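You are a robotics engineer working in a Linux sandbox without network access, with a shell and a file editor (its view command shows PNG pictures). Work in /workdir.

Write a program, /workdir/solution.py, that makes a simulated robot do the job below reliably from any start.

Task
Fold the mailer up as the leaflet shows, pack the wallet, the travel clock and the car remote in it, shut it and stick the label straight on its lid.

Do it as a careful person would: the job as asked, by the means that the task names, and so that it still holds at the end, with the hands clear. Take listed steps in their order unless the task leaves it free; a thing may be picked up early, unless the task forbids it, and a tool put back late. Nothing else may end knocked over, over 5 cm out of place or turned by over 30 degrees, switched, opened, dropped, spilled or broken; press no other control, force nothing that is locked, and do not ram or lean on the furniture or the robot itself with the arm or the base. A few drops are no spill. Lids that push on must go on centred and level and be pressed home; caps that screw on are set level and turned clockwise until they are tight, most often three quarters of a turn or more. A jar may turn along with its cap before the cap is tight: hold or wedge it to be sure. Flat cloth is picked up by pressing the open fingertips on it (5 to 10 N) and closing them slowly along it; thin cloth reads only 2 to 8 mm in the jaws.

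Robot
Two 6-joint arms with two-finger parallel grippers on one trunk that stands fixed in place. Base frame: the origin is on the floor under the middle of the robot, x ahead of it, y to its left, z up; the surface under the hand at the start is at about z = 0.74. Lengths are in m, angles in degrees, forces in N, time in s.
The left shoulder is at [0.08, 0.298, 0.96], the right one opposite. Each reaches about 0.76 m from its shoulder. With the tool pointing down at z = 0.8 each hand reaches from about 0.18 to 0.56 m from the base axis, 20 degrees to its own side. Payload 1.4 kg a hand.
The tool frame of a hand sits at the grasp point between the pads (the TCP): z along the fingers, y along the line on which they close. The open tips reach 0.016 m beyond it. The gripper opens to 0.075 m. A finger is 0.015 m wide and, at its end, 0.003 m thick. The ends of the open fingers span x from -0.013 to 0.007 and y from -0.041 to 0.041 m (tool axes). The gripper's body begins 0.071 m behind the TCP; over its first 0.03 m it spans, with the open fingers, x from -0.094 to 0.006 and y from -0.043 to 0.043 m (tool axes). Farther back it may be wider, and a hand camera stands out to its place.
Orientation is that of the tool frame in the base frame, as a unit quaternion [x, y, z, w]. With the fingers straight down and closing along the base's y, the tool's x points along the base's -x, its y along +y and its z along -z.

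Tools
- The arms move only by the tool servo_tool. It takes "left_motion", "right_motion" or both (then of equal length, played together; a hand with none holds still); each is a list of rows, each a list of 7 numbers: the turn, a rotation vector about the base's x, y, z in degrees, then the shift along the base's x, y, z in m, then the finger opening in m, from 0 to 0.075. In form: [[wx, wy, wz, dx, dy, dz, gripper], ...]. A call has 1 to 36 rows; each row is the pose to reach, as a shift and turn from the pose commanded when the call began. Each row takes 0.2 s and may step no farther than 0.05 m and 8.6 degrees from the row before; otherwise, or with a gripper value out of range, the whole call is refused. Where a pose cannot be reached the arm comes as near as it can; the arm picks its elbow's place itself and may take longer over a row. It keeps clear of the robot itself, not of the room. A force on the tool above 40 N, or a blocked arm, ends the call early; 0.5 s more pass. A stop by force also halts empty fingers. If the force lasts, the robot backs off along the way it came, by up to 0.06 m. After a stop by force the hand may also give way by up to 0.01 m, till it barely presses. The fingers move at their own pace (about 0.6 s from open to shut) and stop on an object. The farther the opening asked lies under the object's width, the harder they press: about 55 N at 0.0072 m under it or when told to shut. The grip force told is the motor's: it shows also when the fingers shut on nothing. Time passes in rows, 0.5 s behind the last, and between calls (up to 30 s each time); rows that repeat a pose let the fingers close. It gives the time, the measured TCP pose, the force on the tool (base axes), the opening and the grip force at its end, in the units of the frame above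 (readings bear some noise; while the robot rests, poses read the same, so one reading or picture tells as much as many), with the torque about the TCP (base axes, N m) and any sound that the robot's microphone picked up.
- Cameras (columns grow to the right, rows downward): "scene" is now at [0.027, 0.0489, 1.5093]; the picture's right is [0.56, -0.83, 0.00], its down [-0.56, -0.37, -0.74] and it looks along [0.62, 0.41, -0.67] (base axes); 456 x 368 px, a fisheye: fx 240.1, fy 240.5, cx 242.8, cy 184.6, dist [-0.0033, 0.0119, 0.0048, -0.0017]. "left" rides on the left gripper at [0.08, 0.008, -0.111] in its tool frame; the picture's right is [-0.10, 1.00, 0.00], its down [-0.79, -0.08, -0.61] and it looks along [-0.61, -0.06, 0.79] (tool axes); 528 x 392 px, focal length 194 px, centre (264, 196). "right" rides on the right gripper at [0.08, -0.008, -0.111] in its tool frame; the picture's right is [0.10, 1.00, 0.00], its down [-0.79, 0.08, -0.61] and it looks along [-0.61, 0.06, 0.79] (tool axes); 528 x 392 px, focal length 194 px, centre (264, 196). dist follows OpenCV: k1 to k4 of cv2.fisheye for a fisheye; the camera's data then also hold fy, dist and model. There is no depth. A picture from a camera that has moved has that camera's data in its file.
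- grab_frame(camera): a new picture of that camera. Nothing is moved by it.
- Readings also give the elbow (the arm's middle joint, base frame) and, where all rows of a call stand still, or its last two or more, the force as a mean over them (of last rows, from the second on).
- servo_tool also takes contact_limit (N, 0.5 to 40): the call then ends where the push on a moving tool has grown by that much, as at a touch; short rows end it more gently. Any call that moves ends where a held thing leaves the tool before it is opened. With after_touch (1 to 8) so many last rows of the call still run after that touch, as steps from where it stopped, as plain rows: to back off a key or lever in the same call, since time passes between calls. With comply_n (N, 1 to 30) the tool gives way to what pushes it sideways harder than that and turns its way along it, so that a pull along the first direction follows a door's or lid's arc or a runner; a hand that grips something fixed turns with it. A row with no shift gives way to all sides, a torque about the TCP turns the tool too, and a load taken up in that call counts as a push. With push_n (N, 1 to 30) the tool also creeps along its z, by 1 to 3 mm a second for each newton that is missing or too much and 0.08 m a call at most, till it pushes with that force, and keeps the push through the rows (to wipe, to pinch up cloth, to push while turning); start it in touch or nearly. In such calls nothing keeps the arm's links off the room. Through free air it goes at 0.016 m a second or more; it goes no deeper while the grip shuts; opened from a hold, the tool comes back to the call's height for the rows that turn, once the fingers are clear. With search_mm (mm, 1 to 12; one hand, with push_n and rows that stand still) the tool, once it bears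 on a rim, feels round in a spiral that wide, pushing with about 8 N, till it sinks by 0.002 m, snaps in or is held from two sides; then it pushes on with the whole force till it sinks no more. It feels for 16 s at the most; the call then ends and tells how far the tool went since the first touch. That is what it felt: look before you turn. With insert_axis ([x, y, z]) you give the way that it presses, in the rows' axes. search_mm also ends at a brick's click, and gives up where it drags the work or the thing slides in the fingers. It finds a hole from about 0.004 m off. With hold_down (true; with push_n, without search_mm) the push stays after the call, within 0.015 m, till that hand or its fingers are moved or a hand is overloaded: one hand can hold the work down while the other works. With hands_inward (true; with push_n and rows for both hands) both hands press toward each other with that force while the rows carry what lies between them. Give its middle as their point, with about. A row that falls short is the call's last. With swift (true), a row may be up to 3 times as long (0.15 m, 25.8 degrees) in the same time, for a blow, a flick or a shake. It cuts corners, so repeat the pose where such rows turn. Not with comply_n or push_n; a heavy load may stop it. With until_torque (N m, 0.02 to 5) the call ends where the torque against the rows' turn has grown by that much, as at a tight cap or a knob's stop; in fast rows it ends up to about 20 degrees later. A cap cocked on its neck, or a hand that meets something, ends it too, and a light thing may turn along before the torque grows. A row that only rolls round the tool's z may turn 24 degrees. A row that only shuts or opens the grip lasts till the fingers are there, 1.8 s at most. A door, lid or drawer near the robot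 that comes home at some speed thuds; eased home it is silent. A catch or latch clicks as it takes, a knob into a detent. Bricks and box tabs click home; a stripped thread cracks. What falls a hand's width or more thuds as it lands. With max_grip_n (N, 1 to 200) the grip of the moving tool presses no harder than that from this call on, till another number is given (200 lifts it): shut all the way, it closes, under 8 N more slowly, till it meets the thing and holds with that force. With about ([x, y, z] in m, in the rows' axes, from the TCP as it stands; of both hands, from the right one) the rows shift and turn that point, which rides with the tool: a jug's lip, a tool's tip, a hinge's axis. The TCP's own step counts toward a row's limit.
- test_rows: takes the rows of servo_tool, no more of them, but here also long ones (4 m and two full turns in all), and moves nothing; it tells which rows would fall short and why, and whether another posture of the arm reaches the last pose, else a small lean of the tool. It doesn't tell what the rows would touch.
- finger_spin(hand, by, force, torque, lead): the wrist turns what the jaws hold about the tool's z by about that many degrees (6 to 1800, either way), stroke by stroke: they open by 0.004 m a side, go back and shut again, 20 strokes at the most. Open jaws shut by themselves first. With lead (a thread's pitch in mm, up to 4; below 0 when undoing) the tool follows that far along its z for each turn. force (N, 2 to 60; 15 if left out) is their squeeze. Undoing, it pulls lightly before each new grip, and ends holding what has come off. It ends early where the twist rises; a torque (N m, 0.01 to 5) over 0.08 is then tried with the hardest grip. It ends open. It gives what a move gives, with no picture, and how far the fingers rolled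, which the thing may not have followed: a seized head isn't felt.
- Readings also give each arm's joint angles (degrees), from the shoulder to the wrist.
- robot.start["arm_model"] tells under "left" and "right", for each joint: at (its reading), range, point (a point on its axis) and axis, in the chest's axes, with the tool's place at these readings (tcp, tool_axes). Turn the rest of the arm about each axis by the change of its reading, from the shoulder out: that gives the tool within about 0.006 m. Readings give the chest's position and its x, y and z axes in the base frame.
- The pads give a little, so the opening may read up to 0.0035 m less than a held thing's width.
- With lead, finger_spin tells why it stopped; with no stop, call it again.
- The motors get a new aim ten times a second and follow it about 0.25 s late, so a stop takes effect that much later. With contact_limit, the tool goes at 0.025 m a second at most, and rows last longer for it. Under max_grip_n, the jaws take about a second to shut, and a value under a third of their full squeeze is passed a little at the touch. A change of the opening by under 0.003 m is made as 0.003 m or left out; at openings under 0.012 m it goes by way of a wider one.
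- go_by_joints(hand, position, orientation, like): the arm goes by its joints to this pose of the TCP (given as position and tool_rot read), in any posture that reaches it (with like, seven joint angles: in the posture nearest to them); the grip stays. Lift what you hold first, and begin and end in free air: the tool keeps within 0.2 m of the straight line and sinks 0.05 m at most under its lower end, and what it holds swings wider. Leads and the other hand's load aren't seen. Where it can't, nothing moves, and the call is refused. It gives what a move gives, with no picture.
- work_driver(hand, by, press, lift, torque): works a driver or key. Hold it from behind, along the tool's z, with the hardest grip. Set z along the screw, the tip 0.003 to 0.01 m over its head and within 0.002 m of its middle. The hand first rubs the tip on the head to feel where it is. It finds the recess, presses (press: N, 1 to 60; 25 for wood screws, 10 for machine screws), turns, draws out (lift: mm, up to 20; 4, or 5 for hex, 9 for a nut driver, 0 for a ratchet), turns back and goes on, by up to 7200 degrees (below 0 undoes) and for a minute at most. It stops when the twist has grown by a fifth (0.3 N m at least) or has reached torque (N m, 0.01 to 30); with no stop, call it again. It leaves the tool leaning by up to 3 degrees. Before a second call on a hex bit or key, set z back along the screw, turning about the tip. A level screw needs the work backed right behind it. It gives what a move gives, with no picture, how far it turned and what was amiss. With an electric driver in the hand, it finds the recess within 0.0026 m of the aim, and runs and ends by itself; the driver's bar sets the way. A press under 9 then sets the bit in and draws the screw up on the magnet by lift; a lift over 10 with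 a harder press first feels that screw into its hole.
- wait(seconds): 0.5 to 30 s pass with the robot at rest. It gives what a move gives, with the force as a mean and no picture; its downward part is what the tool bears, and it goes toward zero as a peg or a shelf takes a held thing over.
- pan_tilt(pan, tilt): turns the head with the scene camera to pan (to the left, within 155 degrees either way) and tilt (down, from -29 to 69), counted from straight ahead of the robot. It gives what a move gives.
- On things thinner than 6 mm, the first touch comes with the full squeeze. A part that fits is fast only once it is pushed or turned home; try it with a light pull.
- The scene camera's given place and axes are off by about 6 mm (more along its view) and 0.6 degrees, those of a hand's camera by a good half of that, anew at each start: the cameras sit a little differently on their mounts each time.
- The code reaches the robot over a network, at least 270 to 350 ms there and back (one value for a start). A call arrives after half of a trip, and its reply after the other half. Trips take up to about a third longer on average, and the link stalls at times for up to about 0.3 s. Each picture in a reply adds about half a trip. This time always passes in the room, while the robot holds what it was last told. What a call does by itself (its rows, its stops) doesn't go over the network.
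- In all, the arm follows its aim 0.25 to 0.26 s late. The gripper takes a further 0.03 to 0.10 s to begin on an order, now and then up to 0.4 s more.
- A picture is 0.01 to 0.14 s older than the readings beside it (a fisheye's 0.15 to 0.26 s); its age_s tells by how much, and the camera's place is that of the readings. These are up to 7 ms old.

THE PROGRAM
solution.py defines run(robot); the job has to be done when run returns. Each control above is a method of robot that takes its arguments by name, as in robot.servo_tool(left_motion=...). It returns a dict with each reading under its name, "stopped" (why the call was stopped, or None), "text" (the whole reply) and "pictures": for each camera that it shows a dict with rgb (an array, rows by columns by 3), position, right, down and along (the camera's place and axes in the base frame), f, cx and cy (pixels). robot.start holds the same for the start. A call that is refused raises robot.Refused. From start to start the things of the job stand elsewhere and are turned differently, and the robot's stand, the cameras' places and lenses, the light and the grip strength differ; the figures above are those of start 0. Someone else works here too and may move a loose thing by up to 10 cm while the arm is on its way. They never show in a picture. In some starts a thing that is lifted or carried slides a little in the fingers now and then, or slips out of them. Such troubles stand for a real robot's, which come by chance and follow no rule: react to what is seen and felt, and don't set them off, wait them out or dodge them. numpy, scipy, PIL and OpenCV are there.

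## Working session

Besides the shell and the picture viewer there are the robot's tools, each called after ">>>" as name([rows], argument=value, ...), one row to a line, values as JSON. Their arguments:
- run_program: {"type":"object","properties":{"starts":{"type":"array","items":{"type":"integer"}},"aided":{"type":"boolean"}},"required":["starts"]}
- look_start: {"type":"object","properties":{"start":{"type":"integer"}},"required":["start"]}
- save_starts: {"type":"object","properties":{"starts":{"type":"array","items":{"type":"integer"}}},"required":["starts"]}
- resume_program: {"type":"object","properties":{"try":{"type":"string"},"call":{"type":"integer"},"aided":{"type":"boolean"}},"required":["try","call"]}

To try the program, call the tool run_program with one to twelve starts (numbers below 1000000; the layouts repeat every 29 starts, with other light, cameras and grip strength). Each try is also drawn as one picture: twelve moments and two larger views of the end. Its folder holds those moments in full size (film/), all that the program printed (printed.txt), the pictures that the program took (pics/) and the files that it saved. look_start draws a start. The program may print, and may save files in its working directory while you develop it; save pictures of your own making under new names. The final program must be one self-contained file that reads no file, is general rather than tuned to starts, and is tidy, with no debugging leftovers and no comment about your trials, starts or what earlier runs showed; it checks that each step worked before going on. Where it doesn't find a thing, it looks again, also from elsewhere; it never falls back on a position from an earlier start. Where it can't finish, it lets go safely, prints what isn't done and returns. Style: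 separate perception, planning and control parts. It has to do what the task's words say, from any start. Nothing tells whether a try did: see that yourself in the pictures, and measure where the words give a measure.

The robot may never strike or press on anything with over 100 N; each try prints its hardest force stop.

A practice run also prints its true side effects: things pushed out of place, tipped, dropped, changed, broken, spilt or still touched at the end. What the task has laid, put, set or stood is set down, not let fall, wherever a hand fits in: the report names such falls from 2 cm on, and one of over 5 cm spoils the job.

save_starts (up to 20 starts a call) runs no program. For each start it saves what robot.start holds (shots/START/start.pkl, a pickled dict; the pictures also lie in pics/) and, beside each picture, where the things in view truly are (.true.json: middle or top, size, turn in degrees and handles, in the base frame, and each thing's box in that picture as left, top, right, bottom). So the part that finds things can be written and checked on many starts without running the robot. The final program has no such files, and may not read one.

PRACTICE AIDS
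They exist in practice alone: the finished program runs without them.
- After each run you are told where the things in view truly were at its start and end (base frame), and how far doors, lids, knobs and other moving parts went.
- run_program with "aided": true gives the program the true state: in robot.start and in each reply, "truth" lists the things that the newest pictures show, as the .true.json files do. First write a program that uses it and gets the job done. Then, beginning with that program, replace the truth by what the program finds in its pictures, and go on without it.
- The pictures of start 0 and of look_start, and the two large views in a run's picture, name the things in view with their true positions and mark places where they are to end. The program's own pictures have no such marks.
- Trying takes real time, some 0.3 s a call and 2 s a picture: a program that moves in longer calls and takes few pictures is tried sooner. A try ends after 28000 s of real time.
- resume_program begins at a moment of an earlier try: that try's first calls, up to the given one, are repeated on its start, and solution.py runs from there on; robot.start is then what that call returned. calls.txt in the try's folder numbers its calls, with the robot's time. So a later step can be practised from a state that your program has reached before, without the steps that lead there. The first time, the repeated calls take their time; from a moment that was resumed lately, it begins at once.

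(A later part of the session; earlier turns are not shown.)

```bash
cd /workdir; cat src/2_perception.py
```

```text
# ======================================================================================================================
# Perception
# ======================================================================================================================

class Picture:
    """A picture with its camera's place and its pixels sorted by colour, measured against the table's own."""

    def __init__(self, shot, axes, origin, arms, tint=None):
        self.axes, self.origin = axes, origin
        self.focal = np.array([shot['f'], shot.get('fy', shot['f'])])
        self.fisheye = shot['dist'] if shot.get('model') == 'fisheye' else None
        self.centre = np.array([shot['cx'], shot['cy']]) - 0.5
        self.rgb = cv2.GaussianBlur(np.asarray(shot['rgb'], np.float32), (0, 0), 0.7)
        log = np.log(self.rgb + 5)
        warm, red, light = log[..., 0] - log[..., 2], log[..., 0] - log[..., 1], log.mean(2)
        if tint is None:
            lit = light > np.log(35)
            bluest = lit & (np.abs(warm - np.percentile(warm[lit], 4)) < 0.1)
            tint = np.median(warm[bluest]), np.median(red[bluest])
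        self.tint = tint
        warm, red = warm - tint[0], red - tint[1]
        table = warm < 0.14
        light = light - np.median(light[table & (light > np.log(35))] if table.mean() > 0.03 else light)
        table &= light > -0.9
        card = (warm > 0.55) & (red > 0.2) & (red < 0.62)
        seen = ~self.hidden_by(*arms)
        grey = seen & ~table & (warm < 0.55)
        self.layers = {'table': table, 'card': card, 'ground': table | card, 'thing': seen & ~table & ~card,
                       'red': seen & (red > 0.62), 'pale': grey & (light > -0.15), 'dark': grey & (light < -0.25),
                       'white': grey & (light > 0.1)}
        self.layers['not card'] = seen & ~card
        self.layers['not white'] = ~self.layers['white'] & (light < 0.35) & seen

    def project(self, points):
        local = (points - self.origin) @ self.axes
        if self.fisheye is None:
            return self.centre + self.focal * local[..., :2] / np.maximum(local[..., 2:], 5)
        off = np.linalg.norm(local[..., :2], axis=-1, keepdims=True) + 1e-9
        angle = np.arctan2(off, local[..., 2:])
        bent = angle * np.polyval([*self.fisheye[::-1], 1], angle ** 2)
        return self.centre + self.focal * local[..., :2] * bent / off

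    def paint(self, clouds):
        """The mask of the pixels that convex clouds of points cover."""
        mask = np.zeros(self.rgb.shape[:2], np.uint8)
        for cloud in clouds:
            cloud = cloud[(cloud - self.origin) @ self.axes[:, 2] > 15]
            if len(cloud) > 2:
                cv2.fillConvexPoly(mask, cv2.convexHull((16 * self.project(cloud)).astype(np.int32)), 1, shift=4)
        return mask > 0

    def cover(self, shape):
        return self.paint(np.vstack([solid.corners, solid.points[::3]]) @ R.T + t for solid, R, t in shape)

    def hidden_by(self, middles, radii):
        apart = np.linalg.norm(middles - self.origin, axis=1) > radii + 35
        ball = unit(np.array([v for v in itertools.product((-1, 0, 1), repeat=3) if any(v)], float))
        margins = np.where(radii > 40, 28, 3)       # the elbow's housing stands out from the upper arm
        return self.paint(middles[apart, None] + (radii + margins)[apart, None, None] * ball)

    def read(self, mask, pixels):
        """A mask's values at pixels; False outside the picture."""
        u, v = np.moveaxis(np.round(pixels).astype(int), -1, 0)
        height, width = mask.shape
        return (u >= 0) & (u < width) & (v >= 0) & (v < height) & mask[v.clip(0, height - 1), u.clip(0, width - 1)]

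    def silhouette(self, shape):
        """The points on a shape's outline in this picture: their solid, place in it, pixel and outward normal."""
        found = []
        for number, (solid, R, t) in enumerate(shape):
            eye = (self.origin - t) @ R
            across = unit(np.cross(solid.starts - eye, solid.tangents))
            heights = (solid.corners - eye) @ across.T
            sense = (heights.max(0) < 0.01).astype(int) - (heights.min(0) > -0.01)
            chosen = sense[solid.edge_of] != 0
            edges, local = solid.edge_of[chosen], solid.points[chosen]
            if solid.half[2] <= BOARD / 2:      # a board's cut edge is dark: the edge that shows is its near face's
                local[:, 2] = solid.middle[2] + np.copysign(solid.half[2], eye[2])
            found.append((np.full(len(edges), number), local, local @ R.T + t, solid.tangents[edges] @ R.T,
                          (sense[:, None] * across)[edges] @ R.T))
        owners, local, points, tangents, outward = map(np.concatenate, zip(*found))
        pixels = self.project(points)
        normals = unit(self.project(points + 0.2 * tangents) - pixels)[:, ::-1] * [1, -1]
        normals *= np.sign(((self.project(points + 0.2 * outward) - pixels) * normals).sum(1, keepdims=True))
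        clear = ~self.cover(shape)
        free = self.read(clear, pixels + 2.8 * normals) & self.read(clear, pixels + 4.5 * normals)
        free &= (points - self.origin) @ self.axes[:, 2] > 30
        return owners[free], local[free], pixels[free], normals[free]

    def find_edges(self, pixels, normals, radius, inside, outside):
        """Where along each normal one layer gives way to another: whether it does, and how many pixels out."""
        steps = np.arange(-radius - 3, radius + 3.1, 0.5)
        track = pixels[:, None] + steps[:, None] * normals[:, None]
        colours = np.stack([map_coordinates(self.rgb[..., c], [track[..., 1], track[..., 0]], order=1)
                            for c in range(3)], -1)
        change = np.linalg.norm(colours[:, 7:-3] - colours[:, 3:-7], axis=-1)
        peak = (change[:, 1:-1] >= change[:, :-2]) & (change[:, 1:-1] >= change[:, 2:])
        valid = self.read(self.layers[inside], track[:, 1:-11]) & self.read(self.layers[outside], track[:, 11:-1])
        strength = change[:, 1:-1] * peak * valid / (1 + (steps[6:-6] / (2 * radius)) ** 2)
        best, rows = strength.argmax(1), np.arange(len(pixels))
        before, at, after = (change[rows, best + k] for k in range(3))
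        fine = np.clip(0.25 * (before - after) / np.minimum(before - 2 * at + after, -1e-6), -0.25, 0.25)
        return strength[rows, best] > 8, steps[6:-6][best] + fine

    def support(self, shape, number):
        """How well the edges of one board of a shape show: each point that should be in view counts from -1 to 1."""
        solid, R, t = shape[number]
        eye = (self.origin - t) @ R - solid.middle
        if abs(eye[2]) < 0.25 * np.linalg.norm(eye) or np.linalg.norm(eye) > 450:
            return 0
        near = (solid.points[:, 2] > solid.middle[2]) == (eye[2] > 0)
        points, tangents = solid.points[near] @ R.T + t, solid.tangents[solid.edge_of[near]] @ R.T
        pixels = self.project(points)
        normals = unit(self.project(points + 0.2 * tangents) - pixels)[:, ::-1] * [1, -1]
        seen = np.all([self.read(self.layers['ground'], pixels + off * normals) for off in (-4, 4)], axis=0)
        for other, R, t in shape[:number] + shape[number + 1:]:
            start, ends = (self.origin - t) @ R, (points - t) @ R
            share = (start[2] - BOARD / 2) / (start[2] - ends[:, 2:] + 1e-9)
            seen &= (np.abs(share[:, 0] - 0.49) > 0.49) | (other.distance(start + share * (ends - start)) > 0)
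        track = pixels[:, None] + np.arange(-3, 4)[:, None] * normals[:, None]
        light = np.log(5 + map_coordinates(self.rgb[..., 0], [track[..., 1], track[..., 0]], order=1))
        return (np.clip(np.abs(light[:, 3:] - light[:, :-3]).max(1) / 0.08, 0, 2) - 1)[seen].sum()

    def shadow(self, points):
        """Where on the table's plane the camera sees points."""
        return (self.origin + (points - self.origin) * self.origin[2] / (self.origin[2] - points[:, 2:]))[:, :2]


PLAN_STEP = 4


def plan_grid(middle, half):
    xs, ys = (m + PLAN_STEP * np.arange(-(h // PLAN_STEP), h // PLAN_STEP + 1) for m, h in zip(middle, half))
    return np.stack(np.meshgrid(xs, ys, 0., indexing='ij'), -1)[:, :, 0]


def large_patches(mask, share, width):
    """The patches of a mask that are wider than so many cells and have a share of the largest one's area."""
    wide = cv2.morphologyEx(np.uint8(mask), cv2.MORPH_OPEN, np.ones((width, width)))
    _, patches, stats, _ = cv2.connectedComponentsWithStats(wide)
    areas = stats[1:, cv2.CC_STAT_AREA]
    return np.isin(patches, 1 + np.flatnonzero(areas >= share * areas.max(initial=0)))


def find_table(picture):
    """The rectangle round the table's colour."""
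    grid = plan_grid((600, 0), (480, 950))
    blue = large_patches(picture.read(picture.layers['table'], picture.project(grid)), 0.1, 7)
    if not blue.any():
        raise Trouble('the table is not in view')
    return cv2.boxPoints(cv2.minAreaRect(np.float32(grid[blue][:, :2]))).astype(float)


def find_leaflet(picture, world):
    """The upright block round the leaflet's pale patch that takes up least of the table."""
    grid = plan_grid((600, 0), (480, 950))
    on_table = world.inside_table(grid) > 20
    pale = large_patches(picture.read(picture.layers['pale'], picture.project(grid)) & on_table, 1, 3)
    if pale.sum() * PLAN_STEP ** 2 < 150 ** 2:
        return []
    blocks = []
    for yaw in range(0, 90, 2):
        patch, table = (to_local((0, 0, yaw), grid[cells])[:, :2] for cells in (pale, on_table))
        low, high = patch.min(0), patch.max(0)
        blocks.append((((table >= low) & (table <= high)).all(1).sum(), yaw, low[0], high[0], low[1], high[1]))
    _, yaw, *bounds = min(blocks)
    return alone(Solid(rectangle(*bounds), 0, 270, 50), rot(Z, yaw))


def match(picture, contrast, shape, guess, reach, yaws):
    """The pose near a guess at which a shape's shadow covers most of its colour and is ringed by the ground's.

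    contrast gives for points on the table 1 where they show the colour and -1 where they show the ground.
    """
    shadows = [[picture.shadow(corners_of([one])) for one in moved(shape, *frame([*guess[:2], yaw]))] for yaw in yaws]
    cloud = np.concatenate(sum(shadows, []))
    middle, half = (cloud.max(0) + cloud.min(0)) / 2, np.ptp(cloud, axis=0) / 2 + 24
    plan, patch = np.float32(contrast(plan_grid(middle, half + reach))), plan_grid(middle, half)
    best = (-np.inf, None)
    for yaw, shadow in zip(yaws, shadows):
        mask = np.zeros(patch.shape[:2], np.uint8)
        for points in shadow:
            cells = 16 * (points - patch[0, 0, :2])[:, ::-1] / PLAN_STEP
            cv2.fillConvexPoly(mask, cv2.convexHull(cells.astype(np.int32)), 1, shift=4)
        ring = cv2.dilate(mask, np.ones((9, 9))) - mask
        scores = cv2.matchTemplate(plan, np.float32(mask / mask.sum() - ring / ring.sum()) / 2, cv2.TM_CCORR)
        cell = np.unravel_index(scores.argmax(), scores.shape)
        if scores[cell] > best[0]:
            shift = PLAN_STEP * (cell - (np.array(scores.shape) - 1) / 2)
            shift *= 1 - corners_of(shape)[:, 2].mean() / picture.origin[2]     # a shadow moves farther than its thing
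            best = scores[cell], np.r_[guess[:2] + shift, yaw]
    return best


Fit = namedtuple('Fit', 'values covariance count share')


def fit(pictures, shape_of, start, spread, inside, outside, radii):
    """The values near a start for which a shape's outline lies on the edges in the pictures."""
    start = np.array(start, float)
    values, prior, nudge = start.copy(), np.diag(1 / np.square(spread, dtype=float)), 0.05
    for radius in radii:
        shape = shape_of(values)
        nudged = [[np.array(column) for column in list(zip(*shape_of(values + step)))[1:]]
                  for step in nudge * np.eye(len(start))]
        slopes, gaps, expected = [np.zeros((0, len(start)))], [np.zeros(0)], 0
        for picture in pictures:
            owners, local, pixels, normals = picture.silhouette(shape)
            if not len(owners):
                continue
            found, gap = picture.find_edges(pixels, normals, radius, inside, outside)
            shifts = [((picture.project(apply(R[owners], local) + t[owners]) - pixels) * normals).sum(1)
                      for R, t in nudged]
            slopes.append(np.stack(shifts, 1)[found] / nudge)
            gaps.append(gap[found])
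            expected += (picture.read(picture.layers[inside], pixels - 3 * normals)
                         | picture.read(picture.layers[outside], pixels - 3 * normals)).sum()
        slopes, gaps, step = np.concatenate(slopes), np.concatenate(gaps), np.zeros(len(start))
        for scale in radius * np.array([1, 0.5, 0.3, 0.2, 0.2]):
            weights = 1 / (1 + ((gaps - slopes @ step) / scale) ** 2)
            information = slopes.T @ (weights[:, None] * slopes) + prior
            step = np.linalg.solve(information, slopes.T @ (weights * gaps) + prior @ (start - values))
        values += step
    count = int((np.abs(gaps - slopes @ step) < 1.5).sum())
    return Fit(values, np.linalg.inv(information), count, count / max(expected, 1))


# How a thing looks: the layer of its colour, those on the two sides of its outline and the turn that it survives.
Look = namedtuple('Look', 'colour inside outside period')
LOOKS = {'mailer': Look('card', 'card', 'table', 360),
         'wallet': Look('red', 'thing', 'ground', 180),
         'clock': Look('pale', 'thing', 'ground', 180),
         'remote': Look('dark', 'thing', 'ground', 180),
         'label': Look('white', 'white', 'not white', 180)}
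GROUNDS = {'mailer': 'table', 'label': 'dark'}      # an item may lie on anything
Sighting = namedtuple('Sighting', 'camera motors axes origin weight placing')


class Calibration:
    """The errors of both arms and of the scene camera, worked out from sightings of the flat blank."""

    ARM_SPREAD = np.r_[0.7, 1, 1, 1.5, 1.5, 3, [0.25] * 3, [3.5] * 3, [0.5] * 3, [5] * 3]
    USUAL = -0.75 * np.isin(np.arange(42), (13, 31))           # both shoulders lean back a little
    SCENE_SPREAD = np.r_[[0.6] * 3, 6, 6, 9]
    HAND_NOISE, SCENE_NOISE = np.r_[[0.05] * 3, [0.3] * 3], np.r_[[0.01] * 3, [0.1] * 3]

    def __init__(self):
        self.errors = self.USUAL.copy()
        self.placings = []
        self.sightings = []

    def arm(self, side, errors=None):
        errors = self.errors if errors is None else errors
        return Arm(side, errors[:18] if side == RIGHT else errors[18:36])

    def scene(self, axes, origin, errors=None):
        errors = self.errors if errors is None else errors
        return axes @ rotation(errors[36:39]), origin + axes @ errors[39:42]

    def add(self, picture, camera, state):
        """Measures a camera's place from the blank. state holds the arm's motor angles or the scene camera's place."""
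        pose, origin = self.placings[-1], picture.origin
        blank = moved(mailer_shape({}), *frame(pose))

        def seen_from(shift):
            back = rotation(shift[:3]).T
            return moved(blank, back, origin - back @ (origin + shift[3:]))

        first = not any(s.camera == camera for s in self.sightings)
        radii = (8, 5, 3, 3) if camera == 'scene' else (40, 28, 18, 10, 5, 3, 3) if first else (24, 14, 8, 4, 3)
        found = fit([picture], seen_from, np.zeros(6), [4] * 3 + [15] * 3, 'card', 'table', radii)
        if found.count < 70 or found.share < 0.6:
            return False
        R, t = frame(pose)
        noise = self.SCENE_NOISE if camera == 'scene' else self.HAND_NOISE
        weight = np.linalg.cholesky(np.linalg.inv(0.5 * found.covariance + np.diag(noise ** 2))).T
        self.sightings.append(Sighting(camera, state, R.T @ rotation(found.values[:3]) @ picture.axes,
                                       R.T @ (origin + found.values[3:] - t), weight, len(self.placings) - 1))
        return True

    def misfits(self, values):
        """How far each sighting lies from what the errors and the blank's placings predict, in spreads."""
        placings, misfits = values[42:].reshape(-1, 3), np.zeros((len(self.sightings), 6))
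        for camera in {s.camera for s in self.sightings}:
            numbers = [n for n, s in enumerate(self.sightings) if s.camera == camera]
            _, states, axes, origins, weights, placing = zip(*(self.sightings[n] for n in numbers))
            if camera == 'scene':
                own_axes, own_origins = self.scene(*map(np.array, zip(*states)), values)
            else:
                arm = self.arm(camera, values)
                own_axes, own_origins = arm.camera(arm.from_motors(np.array(states)))
            R, t = frame(placings[list(placing)])
            gaps = np.hstack([turn_between(R @ np.array(axes), own_axes), own_origins - apply(R, origins) - t])
            misfits[numbers] = apply(np.array(weights), gaps)
        return misfits

    def solve(self):
        """Gauss-Newton steps in which sightings that fit badly count less."""
        values = np.r_[self.errors, np.ravel(self.placings)]
        usual = np.r_[self.USUAL, values[42:]]
        spreads = np.r_[self.ARM_SPREAD, self.ARM_SPREAD, self.SCENE_SPREAD, np.full(len(values) - 42, 100)]
        prior = np.diag(spreads ** -2)
        for _ in range(2):
            gaps = self.misfits(values).ravel()
            slopes = np.stack([self.misfits(values + 0.01 * e).ravel() - gaps for e in np.eye(len(values))], 1) / 0.01
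            weights = np.ones(len(gaps))
            for _ in range(6):
                step = np.linalg.solve(slopes.T @ (weights[:, None] * slopes) + prior,
                                       prior @ (usual - values) - slopes.T @ (weights * gaps))
                weights = np.repeat(1 / (1 + ((gaps + slopes @ step).reshape(-1, 6) ** 2).mean(1) / 9), 6)
            values = values + step
        self.errors, self.placings = values[:42], list(values[42:].reshape(-1, 3))


class Eyes:
    """Takes pictures and keeps the world up to date with them. A camera is 'scene' or a hand's side."""

    THIRDS = ((500, -500, 0), (500, 0, 0), (500, 500, 0))       # of the table

    def __init__(self, rig, world):
        self.rig, self.world = rig, world
        self.calibration = Calibration()
        self.tints = {}

    def take(self, camera):
        """A new picture, and the state of the camera from which its place was reckoned."""
        shot = self.rig.grab(camera)
        if camera == 'scene':
            u, _, v = np.linalg.svd(np.array([shot['right'], shot['down'], shot['along']]).T)
            state = u @ v, 1000 * np.array(shot['position']) - TABLE_TOP
            place = self.calibration.scene(*state)
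        else:
            hand = self.rig.hands[camera]
            state = hand.bent_motors()
            place = hand.arm.camera(hand.arm.from_motors(state))
        arms = [np.concatenate(parts) for parts in zip(*(hand.spheres() for hand in self.rig.hands.values()))]
        picture = Picture(shot, *place, arms, self.tints.get(camera))
        self.tints[camera] = picture.tint
        return picture, state

    def pictures(self, *cameras):
        return [self.take(camera)[0] for camera in cameras]

    def calibrate(self, camera):
        """Adds a sighting of the flat blank, if the camera sees enough of it."""
        picture, state = self.take(camera)
        if not self.calibration.add(picture, camera, state):
            return False
        self.calibration.solve()
        for side, hand in self.rig.hands.items():
            hand.arm = self.calibration.arm(side)
        self.world.poses['mailer'] = self.calibration.placings[-1]
        return True

    def search(self, name, picture, guesses=THIRDS, reach=(400, 260), turn=180, step=10, least=0.3, glossy=False):
        """The coarse pose of a thing near one of some guesses, or None. A glossy item may show any colour."""
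        world, look = self.world, LOOKS[name]
        if name in ITEM_SIZES:
            others = world.shapes(('feeder', 'label', *(ITEM_SIZES if glossy else ())), but=(name,))
            taken = picture.cover(others + world.leaflet + TRUNK_SLICES)
            layer = np.where(picture.layers['thing' if glossy else look.colour] & ~taken, 1, -1)
        else:
            layer = picture.layers[look.colour].astype(int) - picture.layers[GROUNDS[name]]
        shape, turn = world.shape(name, (0, 0, 0)), min(turn, look.period / 2)

        def contrast(grid):
            """Nothing counts off the table or along its ends, where the walls cast shadows."""
            pixels = picture.project(grid)
            clear = np.minimum(*(world.inside_table(grid + [0, y, 0]) for y in (-30, 30))) > 0
            return (picture.read(layer > 0, pixels).astype(int) - picture.read(layer < 0, pixels)) * clear

        def best_near(guess):
            _, pose = match(picture, contrast, shape, guess, reach, guess[2] + np.arange(-turn, turn + 1, step))
            return match(picture, contrast, shape, pose, (40, 40), pose[2] + step * np.arange(-1, 1.1, 0.25))

        score, pose = max(map(best_near, np.array(guesses, float)), key=lambda found: found[0])
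        return pose if score > least else None

    def find_feeder(self, picture):
        """The pose of the label on its feeder, which lies behind it, or None."""
        pose = self.search('label', picture)
        if pose is None:
            return None
        pose = max((pose + [0, 0, turn] for turn in (0, 90, 180, 270)),
                   key=lambda turned: picture.layers['thing'][picture.cover(self.world.shape('feeder', turned))].mean())
        return self.refine('label', [picture], pose).values

    def refine(self, name, pictures, guess, radii=(8, 5, 3), spread=(12, 12, 10)):
        look = LOOKS[name]
        return fit(pictures, lambda pose: self.world.shape(name, pose), guess, spread, look.inside, look.outside, radii)

    def scan_fold(self, pictures, name, angles):
        """Sets a fold to the angle at which the mailer covers most card and least table, and the panel's edges show."""
        R, t = frame(self.world.poses['mailer'])
        worth = [p.layers['card'].astype(float) - p.layers['table'] for p in pictures]
        sizes = [np.sum((p.origin - t) ** 2) / np.prod(p.focal) for p in pictures]
        scores = []
        for angle in angles:
            shape = moved(mailer_shape({**self.world.folds, name: angle}), R, t)
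            scores.append(sum(size * w[p.cover(shape)].sum() + 40 * p.support(shape, list(PANELS).index(name))
                              for p, w, size in zip(pictures, worth, sizes)))
        changes = np.abs(np.array(angles) - self.world.folds[name])
        self.world.folds[name] = float(angles[int(np.argmax(scores - 0.5 * changes))])

    def fit_mailer(self, pictures, loose, radii):
        """Fits the mailer's pose and its loose folds to the pictures."""
        world = self.world

        def shape_of(values):
            return moved(mailer_shape({**world.folds, **dict(zip(loose, values[3:]))}), *frame(values[:3]))

        start = np.r_[world.poses['mailer'], [world.folds[name] for name in loose]]
        return fit(pictures, shape_of, start, np.r_[8, 8, 4, [4] * len(loose)], 'card', 'not card', radii)

    def find_item(self, name, picture):
        pose = self.search(name, picture, least=0.35)
        if pose is None and set(ITEM_SIZES) - set(self.world.poses) == {name}:      # the last one is told by its shape
            pose = self.search(name, picture, least=0.42, glossy=True)
        return None if pose is None else self.refine(name, [picture], pose, (4, 3), (4, 4, 5)).values

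    def find_blank(self, picture):
        pose = self.search('mailer', picture)
        return None if pose is None else self.refine('mailer', [picture], pose).values

    def notice_shift(self):
        """Begins a new placing of the blank if it has been moved since the last."""
        picture, = self.pictures('scene')
        known = self.calibration.placings[-1]
        found = self.refine('mailer', [picture], known)
        pose = found.values if found.share > 0.6 else self.find_blank(picture)
        if pose is not None and np.linalg.norm(pose_change(known, pose) * [1, 1, 3]) > 8:
            self.calibration.placings.append(pose)

    def close_up(self, name, side):
        """Measures the pose of an item or the label with a hand's camera. Tells whether it is near where it was."""
        (picture,), known = self.pictures(side), self.world.poses[name]
        pose = self.search(name, picture, [known], (24, 24), 15, 5, 0.4, glossy=True)
        if pose is None and name in ITEM_SIZES:
            pose = self.search(name, picture, [known], (130, 130), 90, 5, 0.4)
        if pose is not None:
            self.world.poses[name] = self.refine(name, [picture], pose, (7, 4, 3), (5, 5, 5)).values
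        return pose is not None

    def sees_in_box(self, name):
        """Whether enough of an item's colour shows in the box's opening."""
        (picture,), pose = self.pictures('scene'), self.world.poses['mailer']
        opening, item = picture.cover(moved(OPENING, *frame(pose))), picture.cover(self.world.shape(name, pose))
        return picture.layers[LOOKS[name].colour][opening].sum() > 0.12 * item.sum()

    def find_stuck_label(self, pictures):
        """The pose of the label on the lid, or None."""
        box = self.world.poses['mailer']
        guess = np.r_[to_world(box, [LABEL_SPOT, 0, 0])[:2], box[2]]
        found = self.refine('label', pictures, self.refine('label', pictures[:1], guess).values, (5, 3))
        return found.values if found.count > 40 and found.share > 0.5 else None

    def track_mailer(self, pictures, scans, least):
        """Measures the mailer's pose and folds. scans gives the angles to try for folds that may have changed much."""
        world = self.world
        loose = [name for name in PANELS if name in scans or name in world.loose]
        pose, folds = world.poses['mailer'], dict(world.folds)
        for reach, turn in ((0, 0), (40, 10), (160, 40), (200, 180)):
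            guess = self.search('mailer', pictures[0], [pose], (reach, reach), turn, 5) if reach else pose
            if guess is None:
                continue
            world.poses['mailer'] = guess
            world.poses['mailer'] = self.fit_mailer(pictures, [], (12, 7, 4)).values
            for name, angles in scans.items():
                self.scan_fold(pictures, name, angles)
            found = self.fit_mailer(pictures, loose, (6, 4, 3))
            world.poses['mailer'] = found.values[:3]
            world.folds.update(zip(loose, found.values[3:]))
            if found.count > 100 and found.share > least:
                return True
            world.poses['mailer'] = pose
            world.folds.update(folds)
        return False
```

```bash
cd /workdir; sed -n 1,440p src/3_planning.py
```

```text
# ======================================================================================================================
# Planning
# ======================================================================================================================

def stance(forward, lean=0, yaw=0, heading=0):
    """Tool axes. With all angles 0 the fingers point down and close along x, and the camera is toward -y. The tool is
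    turned by yaw, leant to +x, its tips are swung to +y, and the whole is turned by heading."""
    return rot(Z, heading) @ rot(X, forward) @ rot(Y, lean) @ rot(Z, yaw + 90) @ np.diag([-1., 1, -1])


class Aim:
    """A waypoint of a hand: where a point of the tool is to be, the tool's axes, the opening and the force to exert.

    The tool's point lies between the tips, or on the inner face of finger 1 or -1, edge toward the camera and depth
    behind the tips. The way to it is made at pace mm a row, and it is held for dwell rows. Where a waypoint has a
    stay, the force is corrected till the point is really there, and kept up for so many seconds.
    """

    def __init__(self, point, axes, grip=0, force=(0, 0, 0), finger=0, edge=0, depth=0, pace=10, dwell=0):
        self.point, self.axes, self.grip = np.array(point, float), axes, grip
        self.force = np.array(force, float)
        self.at = np.array([edge, finger * grip / 2, 16 - depth], float)
        self.pace, self.dwell, self.stay = pace, dwell, 0

    def but(self, **changes):
        changed = copy.copy(self)
        changed.__dict__.update(changes)
        return changed

    def shifted(self, shift, **changes):
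        return self.but(point=self.point + shift, **changes)

    def for_side(self, side):
        """The same waypoint for the right hand, and its mirror image for the left."""
        mirror, swap = np.array([side, 1, 1]), np.array([1, side, 1])
        return self.but(point=mirror * self.point, axes=mirror[:, None] * self.axes * swap, at=swap * self.at,
                        force=mirror * self.force)

    def moved(self, R, t):
        return self.but(point=apply(R, self.point) + t, axes=R @ self.axes, force=apply(R, self.force))

    def placed(self, pose):
        return self.moved(*frame(pose))

    def drawn_back(self, distance, **changes):
        return self.shifted(-distance * self.axes[..., 2], **changes)

    @property
    def tool(self):
        return self.axes, self.point - apply(self.axes, self.at)


def placed(aims, side, pose):
    return [aim.for_side(side).placed(pose) for aim in aims]


def pose_change(start, end):
    change = np.array(end, float) - start
    change[..., 2] = wrap(change[..., 2])
    return change


def poses_between(start, end):
    return np.linspace(start, end, 2 + int(np.linalg.norm((end - start) * POSE_WEIGHTS) / 20))[1:]


def parked(side):
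    return Aim((200, -500 * side, 265), stance(12, 0, 10 * side, -90 - 50 * side), 75, dwell=2)


def sweep(make, start, stop, step=5, pace=10, dwell=0):
    """The waypoints that a function makes for evenly spaced values."""
    values = np.linspace(start, stop, int(np.ceil(abs(stop - start) / step)) + 1)
    return [make(value).but(pace=pace, dwell=dwell * (value == stop)) for value in values]


def overfold(make, start, peak, pace, stay=2):
    """The waypoints that push a fold to a peak past its place, as it springs back, and give its crease time to set."""
    *way, last = sweep(make, start, peak, pace=pace, dwell=3)
    return [*way, last.but(stay=stay)]


# ---- Room and routes -------------------------------------------------------------------------------------------------

def clearance(middles, radii, shape):
    """How far sets of spheres keep from a shape."""
    return np.min([(solid.distance((middles - t) @ R) - radii).min(-1) for solid, R, t in shape], axis=0)


def room_for(arm, aim, obstacles):
    """The room (mm) that waypoints leave to the obstacles and the joints' ends, and the motors' aim to the trunk."""
    q = arm.solve(*aim.tool)
    pushed = q + arm.GIVE * arm.torques(arm.links(q), aim.point, aim.force)
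    spheres, told = arm.spheres(q, aim.grip), Arm(arm.side).spheres(arm.to_motors(pushed), aim.grip)
    return np.min([3 * arm.slack(q), 3 * arm.slack(pushed), clearance(*spheres, obstacles), arm.own_room(*spheres),
                   2 * (clearance(*told, TRUNK) - arm.caution)], axis=0)


def is_off_table(aim):
    R, p = aim.tool
    return (Arm.HAND[:, :3] @ R[Z] + p[Z] - Arm.HAND[:, 3]).min() > 12


def find_route(start, goal, samples, room, weights, margin):
    """The shortest way over sample points on which room() keeps a margin, or what it has near the two ends."""
    ends = np.array([start, goal], float)
    allowed = np.minimum(room(ends) - 2, margin)

    def free(points):
        return room(points) >= np.minimum(margin, (allowed + 0.12 * cdist(points * weights, ends * weights)).min(1))

    def passable(a, b):
        return free(np.linspace(a, b, 3 + int(np.linalg.norm((b - a) * weights) / 12))).all()

    if passable(*ends):
        return ends
    nodes = np.vstack([ends, samples[free(samples)]])
    lengths = cdist(nodes * weights, nodes * weights) + 250
    checked = set()
    for _ in range(600):
        _, previous = dijkstra(lengths, indices=1, return_predecessors=True)
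        if previous[0] < 0:
            break
        route = [0]
        while route[-1] != 1:
            route.append(previous[route[-1]])
        for a, b in zip(route, route[1:]):
            if (a, b) not in checked and not passable(nodes[a], nodes[b]):
                lengths[a, b] = lengths[b, a] = np.inf
                break
            checked.add((a, b))
        else:
            return nodes[route]
    return None


def arm_route(hand, goal, grip, obstacles, other):
    """Joint angles by way of which a hand gets to a goal, clear of the obstacles, the table and the other arm."""
    other_middles, other_radii = other.spheres()

    def room(q):
        middles, radii = hand.arm.spheres(q, grip, hand.load)
        apart = cdist(middles.reshape(-1, 3), other_middles).reshape(*middles.shape[:2], -1) - other_radii
        return np.min([clearance(middles, radii, obstacles), (middles[..., 2] - radii).min(1), 8 * hand.arm.slack(q),
                       (apart.min(2) - radii).min(1), hand.arm.own_room(middles, radii)], axis=0)

    random = np.random.default_rng(0)
    for margin, scatter in ((22, 14), (14, 22), (8, 10), (3, 18)):
        share = np.clip(random.uniform(-0.3, 1.3, (400, 1)), 0, 1)
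        strays = random.normal(0, scatter, (400, 6)) * random.uniform(0.3, 1.3, (400, 1))
        samples = hand.q + share * (goal - hand.q) + strays
        route = find_route(hand.q, goal, samples, room, np.array([7, 7, 6, 3.5, 3.5, 1.5]), margin)
        if route is not None:
            return route
    raise Trouble('a hand finds no free way')


# ---- Manoeuvres ------------------------------------------------------------------------------------------------------
# Each is a list of waypoints in the mailer's frame, written for the right hand. It begins in free air. A hold ends
# holding and is left by running it backward; the others end in free air.

def drag(side, points):
    """In the world's frame: a fingertip presses on the blank and goes through points, and on for what it loses."""
    def axes(x):
        return stance(ramp(x, [230, 450, 620], [-10, 10, 40]), 18 * side, side * ramp(x, [230, 330], [50, 0]), -90)

    ways = unit(np.diff(points, axis=0, prepend=points[:1]))
    aims = [Aim(p + [0, 0, BOARD], axes(p[0]), force=3.5 * way - [0, 0, 5], pace=12) for p, way in zip(points, ways)]
    down, up = aims[0].but(force=np.zeros(3)), aims[-1].shifted(6 * ways[-1], force=np.zeros(3))
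    return [down.shifted((0, 0, 40)), down, *aims, aims[-1].shifted(8 * ways[-1], dwell=2),
            up.but(force=aims[0].force), up, up.shifted((0, 0, 40))]


def hold_far_outer_wall(press=16):
    def down(z):
        return Aim((-142, 10, z), stance(10, 35), edge=5)

    return [down(50), down(3), down(3).but(force=np.array([-3., 0, -press]), dwell=1)]


def prise_inner_wall(push=8):
    """A fingertip bears on the cut edge of the flat inner wall and takes it up by friction."""
    def edge(x, z, inward=0, down=0, **timing):
        return Aim((x, -22, z), stance(10, 10), 25, (-inward, 0, -down), finger=-1, edge=5, **timing)

    def arc(angle, radius=70.2, effort=1):
        c, s = cs(angle)
        along, across = effort * ramp(angle, [30, 70], [push, 4]), effort * min(1.7, 0.16 * angle)
        return Aim((176 + radius * c, -22, 0.5 + radius * s), stance(10, 10 + 0.1 * angle), 25,
                   (-along * c - across * s, 0, across * c - along * s), finger=-1, edge=5)

    return [edge(256, 60), edge(256, 10), edge(256, 1), edge(256, 1, 0, 1.5, dwell=1), edge(249, 0, 2, 1.5, pace=3),
            edge(246, 0, 4, 3, pace=3, dwell=1), edge(246, 0, push, 3, dwell=4),
            *sweep(arc, 4, 40, 4, pace=4), *sweep(arc, 45, 100, pace=6, dwell=3),
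            arc(100, effort=0), arc(100, 95, 0), Aim((215, -22, 115), stance(10, 10), 25, pace=15)]


def on_inner_wall(angle, forward=0, grip=0, radius=48, press=0, tilt=0, shift=(0, 0, 0), **timing):
    """The jaws round the inner wall, with the base tilted about its front (tilt > 0) or back hinge."""
    c, s = cs(angle)
    hinge, T = np.array([0, -49 if tilt > 0 else 49, 1.5]), rot(X, tilt)
    point = T @ ([175 + radius * c, 0, 2 + radius * s] - hinge) + hinge + shift
    return Aim(point, T @ rot(Y, 90 - angle) @ stance(forward), grip, (0, 0, -press), depth=16, **timing)


def hold_inner_wall(angle, upright=90, press=2):
    at, steep = on_inner_wall, min(angle + 14, upright - 2)
    return [at(steep, grip=50, radius=110), at(steep, grip=50, dwell=2), at(steep, dwell=4),
            *sweep(lambda a: at(a, press=2), steep + 2, upright), at(upright, press=press, dwell=1)]


ANCHORED = 72                                                 # the inner wall's angle as it holds the blank down
TILTS = {'front': (80, -18, 1.0), 'back': (-75, 55, 1.2)}     # the tilt, the hands' lead and the slide per degree


def regrip_inner_wall(before, after):
    return [on_inner_wall(90, before, dwell=1), on_inner_wall(90, before, 12, dwell=2),
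            on_inner_wall(90, after, 12, dwell=2), on_inner_wall(90, after, dwell=3)]


def tilt_base(wall):
    """Both hands tip the base over a long wall's hinge, which breaks that crease."""
    peak, lead, slide = TILTS[wall]

    def at(tilt, press):
        return on_inner_wall(90, lead, press=press, tilt=tilt, shift=(0, slide * tilt, 0))

    return [at(0, 0), *sweep(lambda t: at(t, 5), peak / 16, peak, dwell=3),
            *sweep(lambda t: at(t, 2), peak * 15 / 16, 0)]


def push_front_wall(angle, peak):
    """The shut fingertips push the front wall over from behind."""
    x, axes = -50, stance(18, 15, 90)

    def at(a, effort=1, off=0):
        c, s = cs(a)
        force = effort * ramp(a, [40, 80, 145], [0.5, 3, 3.5])
        if a < 90:
            return Aim((x, -52 - 72 * c - 1.5 * s - off, 72 * s - 13.5), axes, force=(0, force, 0))
        return Aim((x, -49 - 57 * c - 4.5 * s, 1.5 + 57 * s - 3 * c), axes, force=(0, force * s, force * c))

    first = at(angle, 0, 15)
    return [first.shifted((35, 0, 85 - first.point[2])), first, at(angle, 0), *overfold(at, angle + 5, peak, 6, 6),
            *sweep(lambda a: at(a, 0), peak - 5, 70, 10), Aim((x + 35, -90, 130), axes, pace=20)]


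def push_back_wall(angle, peak):
    """One finger, reaching in from the side behind the lid, pushes lid and back wall over."""
    def at(a, effort=1, x=62, off=0):
        c, s = cs(a)
        normal = np.array([0, -s, c])
        along = stance(ramp(a, [35, 90, 130, 155], [40, 0, 5, -8]), ramp(a, [35, 90, 145], [55, 55, 35]))[:, 2]
        closing = np.array([0, -cs(min(a, 135))[1], cs(min(a, 135))[0]])
        closing = unit(closing - along * (along @ closing))
        gap = 1.5 + off + (83 - x) * max(0, -along @ normal) / abs(along[0])
        return Aim(np.array([x, 49 + 192 * c, 1.5 + 192 * s]) - gap * normal,
                   np.stack([np.cross(closing, along), closing, along], 1),
                   50, effort * ramp(a, [35, 80, 145], [0.3, 1.2, 1.3]) * normal, finger=-1)

    return [at(angle, 0, 125, 16), at(angle, 0, off=16), at(angle, 0), *overfold(at, angle + 5, peak, 12, 10),
            *sweep(lambda a: at(a, 0), peak - 5, 80, pace=15), at(80, 0, off=20), at(80, 0, 170, 20).but(pace=20)]


def hold_front_wall(angle, press=16):
    """The jaws come down wide and well to the front, as the wrist would otherwise land on the tuck flap."""
    def at(a, grip, up=0, down=0, **timing):
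        (c, s), out = cs(a), max(grip / 2 - 13, 0)
        return Aim((38 + up / 2, -49 - (32 + up) * c - out * s, 1.5 + (32 + up) * s - out * c),
                   rot(X, 90 - a) @ stance(0, 28, 90), grip, (0, 0, -down), **timing)

    return [at(angle, 64, 110, pace=20), at(angle, 64, dwell=1), at(angle, 26, dwell=2), at(angle, 0, dwell=3),
            at(90, 0, down=min(press, 4)), at(90, 0, down=press, dwell=1)]


def shut_tips():
    """Points on the skin of the shut fingers, in the tool's axes and counted from their tips."""
    depth = np.arange(0, 50, 1.5)
    front, back = np.interp(depth, [0, 56], [-7, -52]), np.interp(depth, [0, 76], [6, 10])
    thickness = np.interp(depth, [0, 20, 40, 55], [3, 7, 12, 18])
    return np.concatenate([np.stack([x, k * thickness, -depth], 1)
                           for x in (front, back, (front + back) / 2) for k in (1, -1)])


def behind_panel(name, folds, spot, axes, force, off):
    """The shut fingers just touching a panel's outer face near a spot of the flat blank."""
    R, t = panel_frames(folds)[name]
    skin = shut_tips() @ axes.T @ R
    outline = np.float32(PANELS[name].solid.outline)
    over = np.array([cv2.pointPolygonTest(outline, tuple(map(float, p)), False) > 0 for p in skin[:, :2] + spot])
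    over[0] = True
    return Aim(R @ [*spot, -skin[over, 2].max() - off] + t, axes, force=force * R[:, 2])


def fold_front_ear(peak):
    """The shut fingers push the ear round from behind, while the other hand holds its wall."""
    def at(a, effort=1, up=38, off=0):
        axes = stance(*(ramp(a, [0, 60, 150], ys) for ys in ([28, 32, 25], [30, 30, 52], [-45, -45, -25])))
        return behind_panel('right front ear', {'front': 90, 'right front ear': a}, (132, -49 - up), axes,
                            effort * ramp(a, [0, 15, 150], [0, 1.8, 2.8]), off)

    return [at(0, up=100, off=15), at(0, off=12), *overfold(at, 5, peak, 5),
            *sweep(lambda a: at(a, 0), peak - 8, 70, 10), at(70, 0, up=100, off=10)]


def fold_back_ear(peak):
    """The same under the lid's wing."""
    def at(a, effort=1, off=0):
        heading, lean, yaw = (ramp(a, [0, 60, 150], ys) for ys in ([5, -62, -73], [50, 50, 37], [14, 15, 0]))
        return behind_panel('right back ear', {'back': 90, 'right back ear': a}, (128, 94),
                            stance(0, lean, yaw, heading), effort * ramp(a, [0, 15, 150], [0, 2, 2.8]), off)

    back = sweep(lambda a: at(a, 0), peak - 8, 70, 10)
    return [at(0, off=14).drawn_back(50), at(0, off=14).but(dwell=1), *overfold(at, 5, peak, 5),
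            *back, back[-1].drawn_back(80)]


def push_lid_back(wall, lid):
    """The shut fingertips bend the upright lid back, so that its wing is out of the side's way."""
    def at(bend, off=0, force=0, **timing):
        R, t = panel_frames({'back': wall, 'lid': bend})['lid']
        return Aim(R @ [60, 195, BOARD + 3 + off] + t, stance(50, 30, 90), force=-force * R[:, 2], **timing)

    return [at(lid, 45), at(lid, 5), at(-24, force=3.5, pace=6, dwell=6), at(lid, 45)]


def hoist_side(inner):
    """The jaws take the inner wall and draw the outer wall up by it, which breaks the outer wall's crease."""
    def at(outer, fold, grip=0, push=0, radius=48, **timing):
        (c, s), (c2, s2) = cs(outer), cs(outer + fold)
        return Aim((98 + 77 * c + radius * c2, 0, 2 + 77 * s + radius * s2), rot(Y, 90 - outer - fold) @ stance(35),
                   grip, (-push * c, 0, -push * s), depth=16, **timing)

    return [at(0, inner, 30, radius=110), at(0, inner, 30, dwell=2), at(0, inner, dwell=3),
            *sweep(lambda a: at(0, a), inner + 3, 80), *sweep(lambda a: at(a, 80), 5, 20),
            *sweep(lambda a: at(a, 100 - a, push=3), 25, 70, dwell=3),
            *sweep(lambda a: at(a, ramp(a, [35, 65], [50, 35])), 65, 35),
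            at(35, 50, 30, dwell=3), at(35, 50, 30, radius=110, pace=20)]


def on_roll(z, grip, press=0, **timing):
    """The palm on the rolled-over side, a finger each side of it."""
    return Aim((96, -32, z), stance(44), grip, (0, 0, -press), edge=8, depth=76, **timing)


def roll_side():
    """The open jaws catch outer and inner wall as a V, stand it up and close it."""
    def fork(x, z, lean, grip=75, force=(0, 0, 0), y=5, **timing):
        return Aim((x, y, z), rot(Y, lean) @ stance(36), grip, force, finger=1, **timing)

    def vee(outer, fold, height, push):
        up, inward = cs(outer), cs(outer + 90)
        top = [98, 1.5] + 72 * up + 6 * cs(outer + ramp(fold, [105, 170], [12, 55]))
        inner_tip = top + 48 * cs(outer + fold) + 2 * cs(outer + fold - 90)
        across = [98, 1.5] + height * up - 1.5 * inward - inner_tip
        return fork(*inner_tip, -bearing(*across), np.hypot(*across), (push * inward[0], 0, push * inward[1]),
                    ramp(fold, [105, 170], [5, 10]))

    return [fork(200, 150, 30, 20), fork(197, 90, 30, 20, pace=20, dwell=2), fork(170, 94, 40, 45, pace=6),
            fork(134, 97, 50, force=(-1, 0, 0), pace=6), fork(112, 83, 50, force=(-1, 0, -1), pace=6, dwell=2),
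            vee(45, 105, 66, 1).but(pace=6, dwell=4),
            *sweep(lambda a: vee(a, ramp(a, [45, 65], [105, 98]), ramp(a, [45, 70], [66, 55]), 2), 50, 90,
                   pace=5, dwell=2),
            *sweep(lambda f: vee(90, f, ramp(f, [100, 165], [55, 29]), 1), 105, 165, pace=4, dwell=3),
            on_roll(88, 16, dwell=3)]


def seat_palm():
    return [on_roll(84, 16), on_roll(76, 16, pace=5), on_roll(75, 16, 8, pace=5, dwell=2)]


def press_roll(press, gap):
    """The jaws, all but shut on the roll, keep the tabs over their slots as the palm presses, then let it slide."""
    return [on_roll(73, 14, 9), on_roll(73, gap, 9, dwell=4),
            on_roll(73, gap, press, dwell=6), on_roll(73, 14, press, dwell=6)]


def leave_roll():
    return [on_roll(73, 26, 12, dwell=1), on_roll(78, 26, dwell=1), on_roll(90, 26),
            on_roll(170, 26, pace=20).shifted((0, -28, 0))]


def on_tuck(grip, press=0, up=0, angle=0, **timing):
    c, s = cs(angle)
    return Aim((45 + up, 49 - (32 + up) * s, 167.5 + (32 + up) * c), rot(X, angle) @ stance(0, 50, 90), grip,
               (0, 0, -press), **timing)


def hold_tuck(wall=90, lid=0, bend=0, press=8):
    """The jaws take the tuck flap where it is, stand the back wall upright, with a bend in the lid, and press down."""
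    def at(aim, *angles):
        (R0, t0), (R, t) = (panel_frames({'back': a, 'lid': b})['lid'] for a, b in ((90, 0), angles))
        return aim.moved(R @ R0.T, t - R @ R0.T @ t0).but(force=aim.force)

    return [*(at(aim, wall, lid) for aim in (on_tuck(30, up=50, pace=20), on_tuck(30, dwell=3), on_tuck(0, dwell=3))),
            at(on_tuck(0, 3), 90, bend), at(on_tuck(0, press, dwell=1), 90, bend)]


def fold_wing(peak):
    def at(a, effort=1, out=48, up=55, off=0):
        marks = [0, 40, 100, 160]
        axes = stance(0, ramp(a, marks, [42, 48, 52, 65]), 30, ramp(a, marks, [-22, -25, -30, -50]))
        return behind_panel('right wing', {'back': 90, 'right wing': a}, (87 + out, 120 + up), axes,
                            effort * ramp(a, [0, 15, 160], [0, 3.5, 3]), off)

    return [Aim((210, 70, 170), stance(0, 45, 30, -25)), at(0, 0, 90, off=20).but(pace=20),
            at(0, 0, off=12).but(pace=20), *overfold(at, 5, peak, 6),
            *sweep(lambda a: at(a, 0), peak - 10, 80, 10), at(80, 0, off=20), at(80, 0, up=120, off=70)]


def on_wing(angle, grip=0, press=0):
    c, s = cs(angle)
    return Aim((87 + 42 * c, 49 - 42 * s, 124.5), rot(Z, 90 - angle) @ stance(55), grip, (0, 0, -press), dwell=2)


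def hold_wing(angle):
    """The jaws take the wing where it is and swing it out, clear of the tuck flap's way."""
    wide = on_wing(angle, 25)
    return [wide.drawn_back(90, dwell=0, pace=20), wide, on_wing(angle), on_wing(78, press=2)]


def leave_wing():
    """The wing is swung back in, so that it goes down inside the side."""
    loose = on_wing(92, 9)
    return [on_wing(92), loose, loose.drawn_back(40, dwell=0), on_wing(70, 9).drawn_back(90, dwell=0, pace=20)]


def crease_tuck():
    """From the hold on the tuck flap, bends it forward and lets go."""
    return [*sweep(lambda a: on_tuck(0, 6, angle=a), 0, 70, pace=8, dwell=2),
            *sweep(lambda a: on_tuck(0, angle=a), 65, 45, pace=8), on_tuck(30, angle=45, dwell=2),
            on_tuck(30, up=55, angle=45, pace=20), on_tuck(75, up=55, angle=20, pace=20)]


def lid_points(lid, tuck, on_flap, on_lid):
    """(y, z) of two points on the outer faces of the tuck flap and of the lid, so far from the crease between them."""
    crease = np.array([49, 72.5]) + 95 * cs(lid + 90)
    return crease + on_flap * cs(lid + tuck + 90) + 1.5 * cs(lid + tuck), crease - on_lid * cs(lid + 90) + 1.5 * cs(lid)
```

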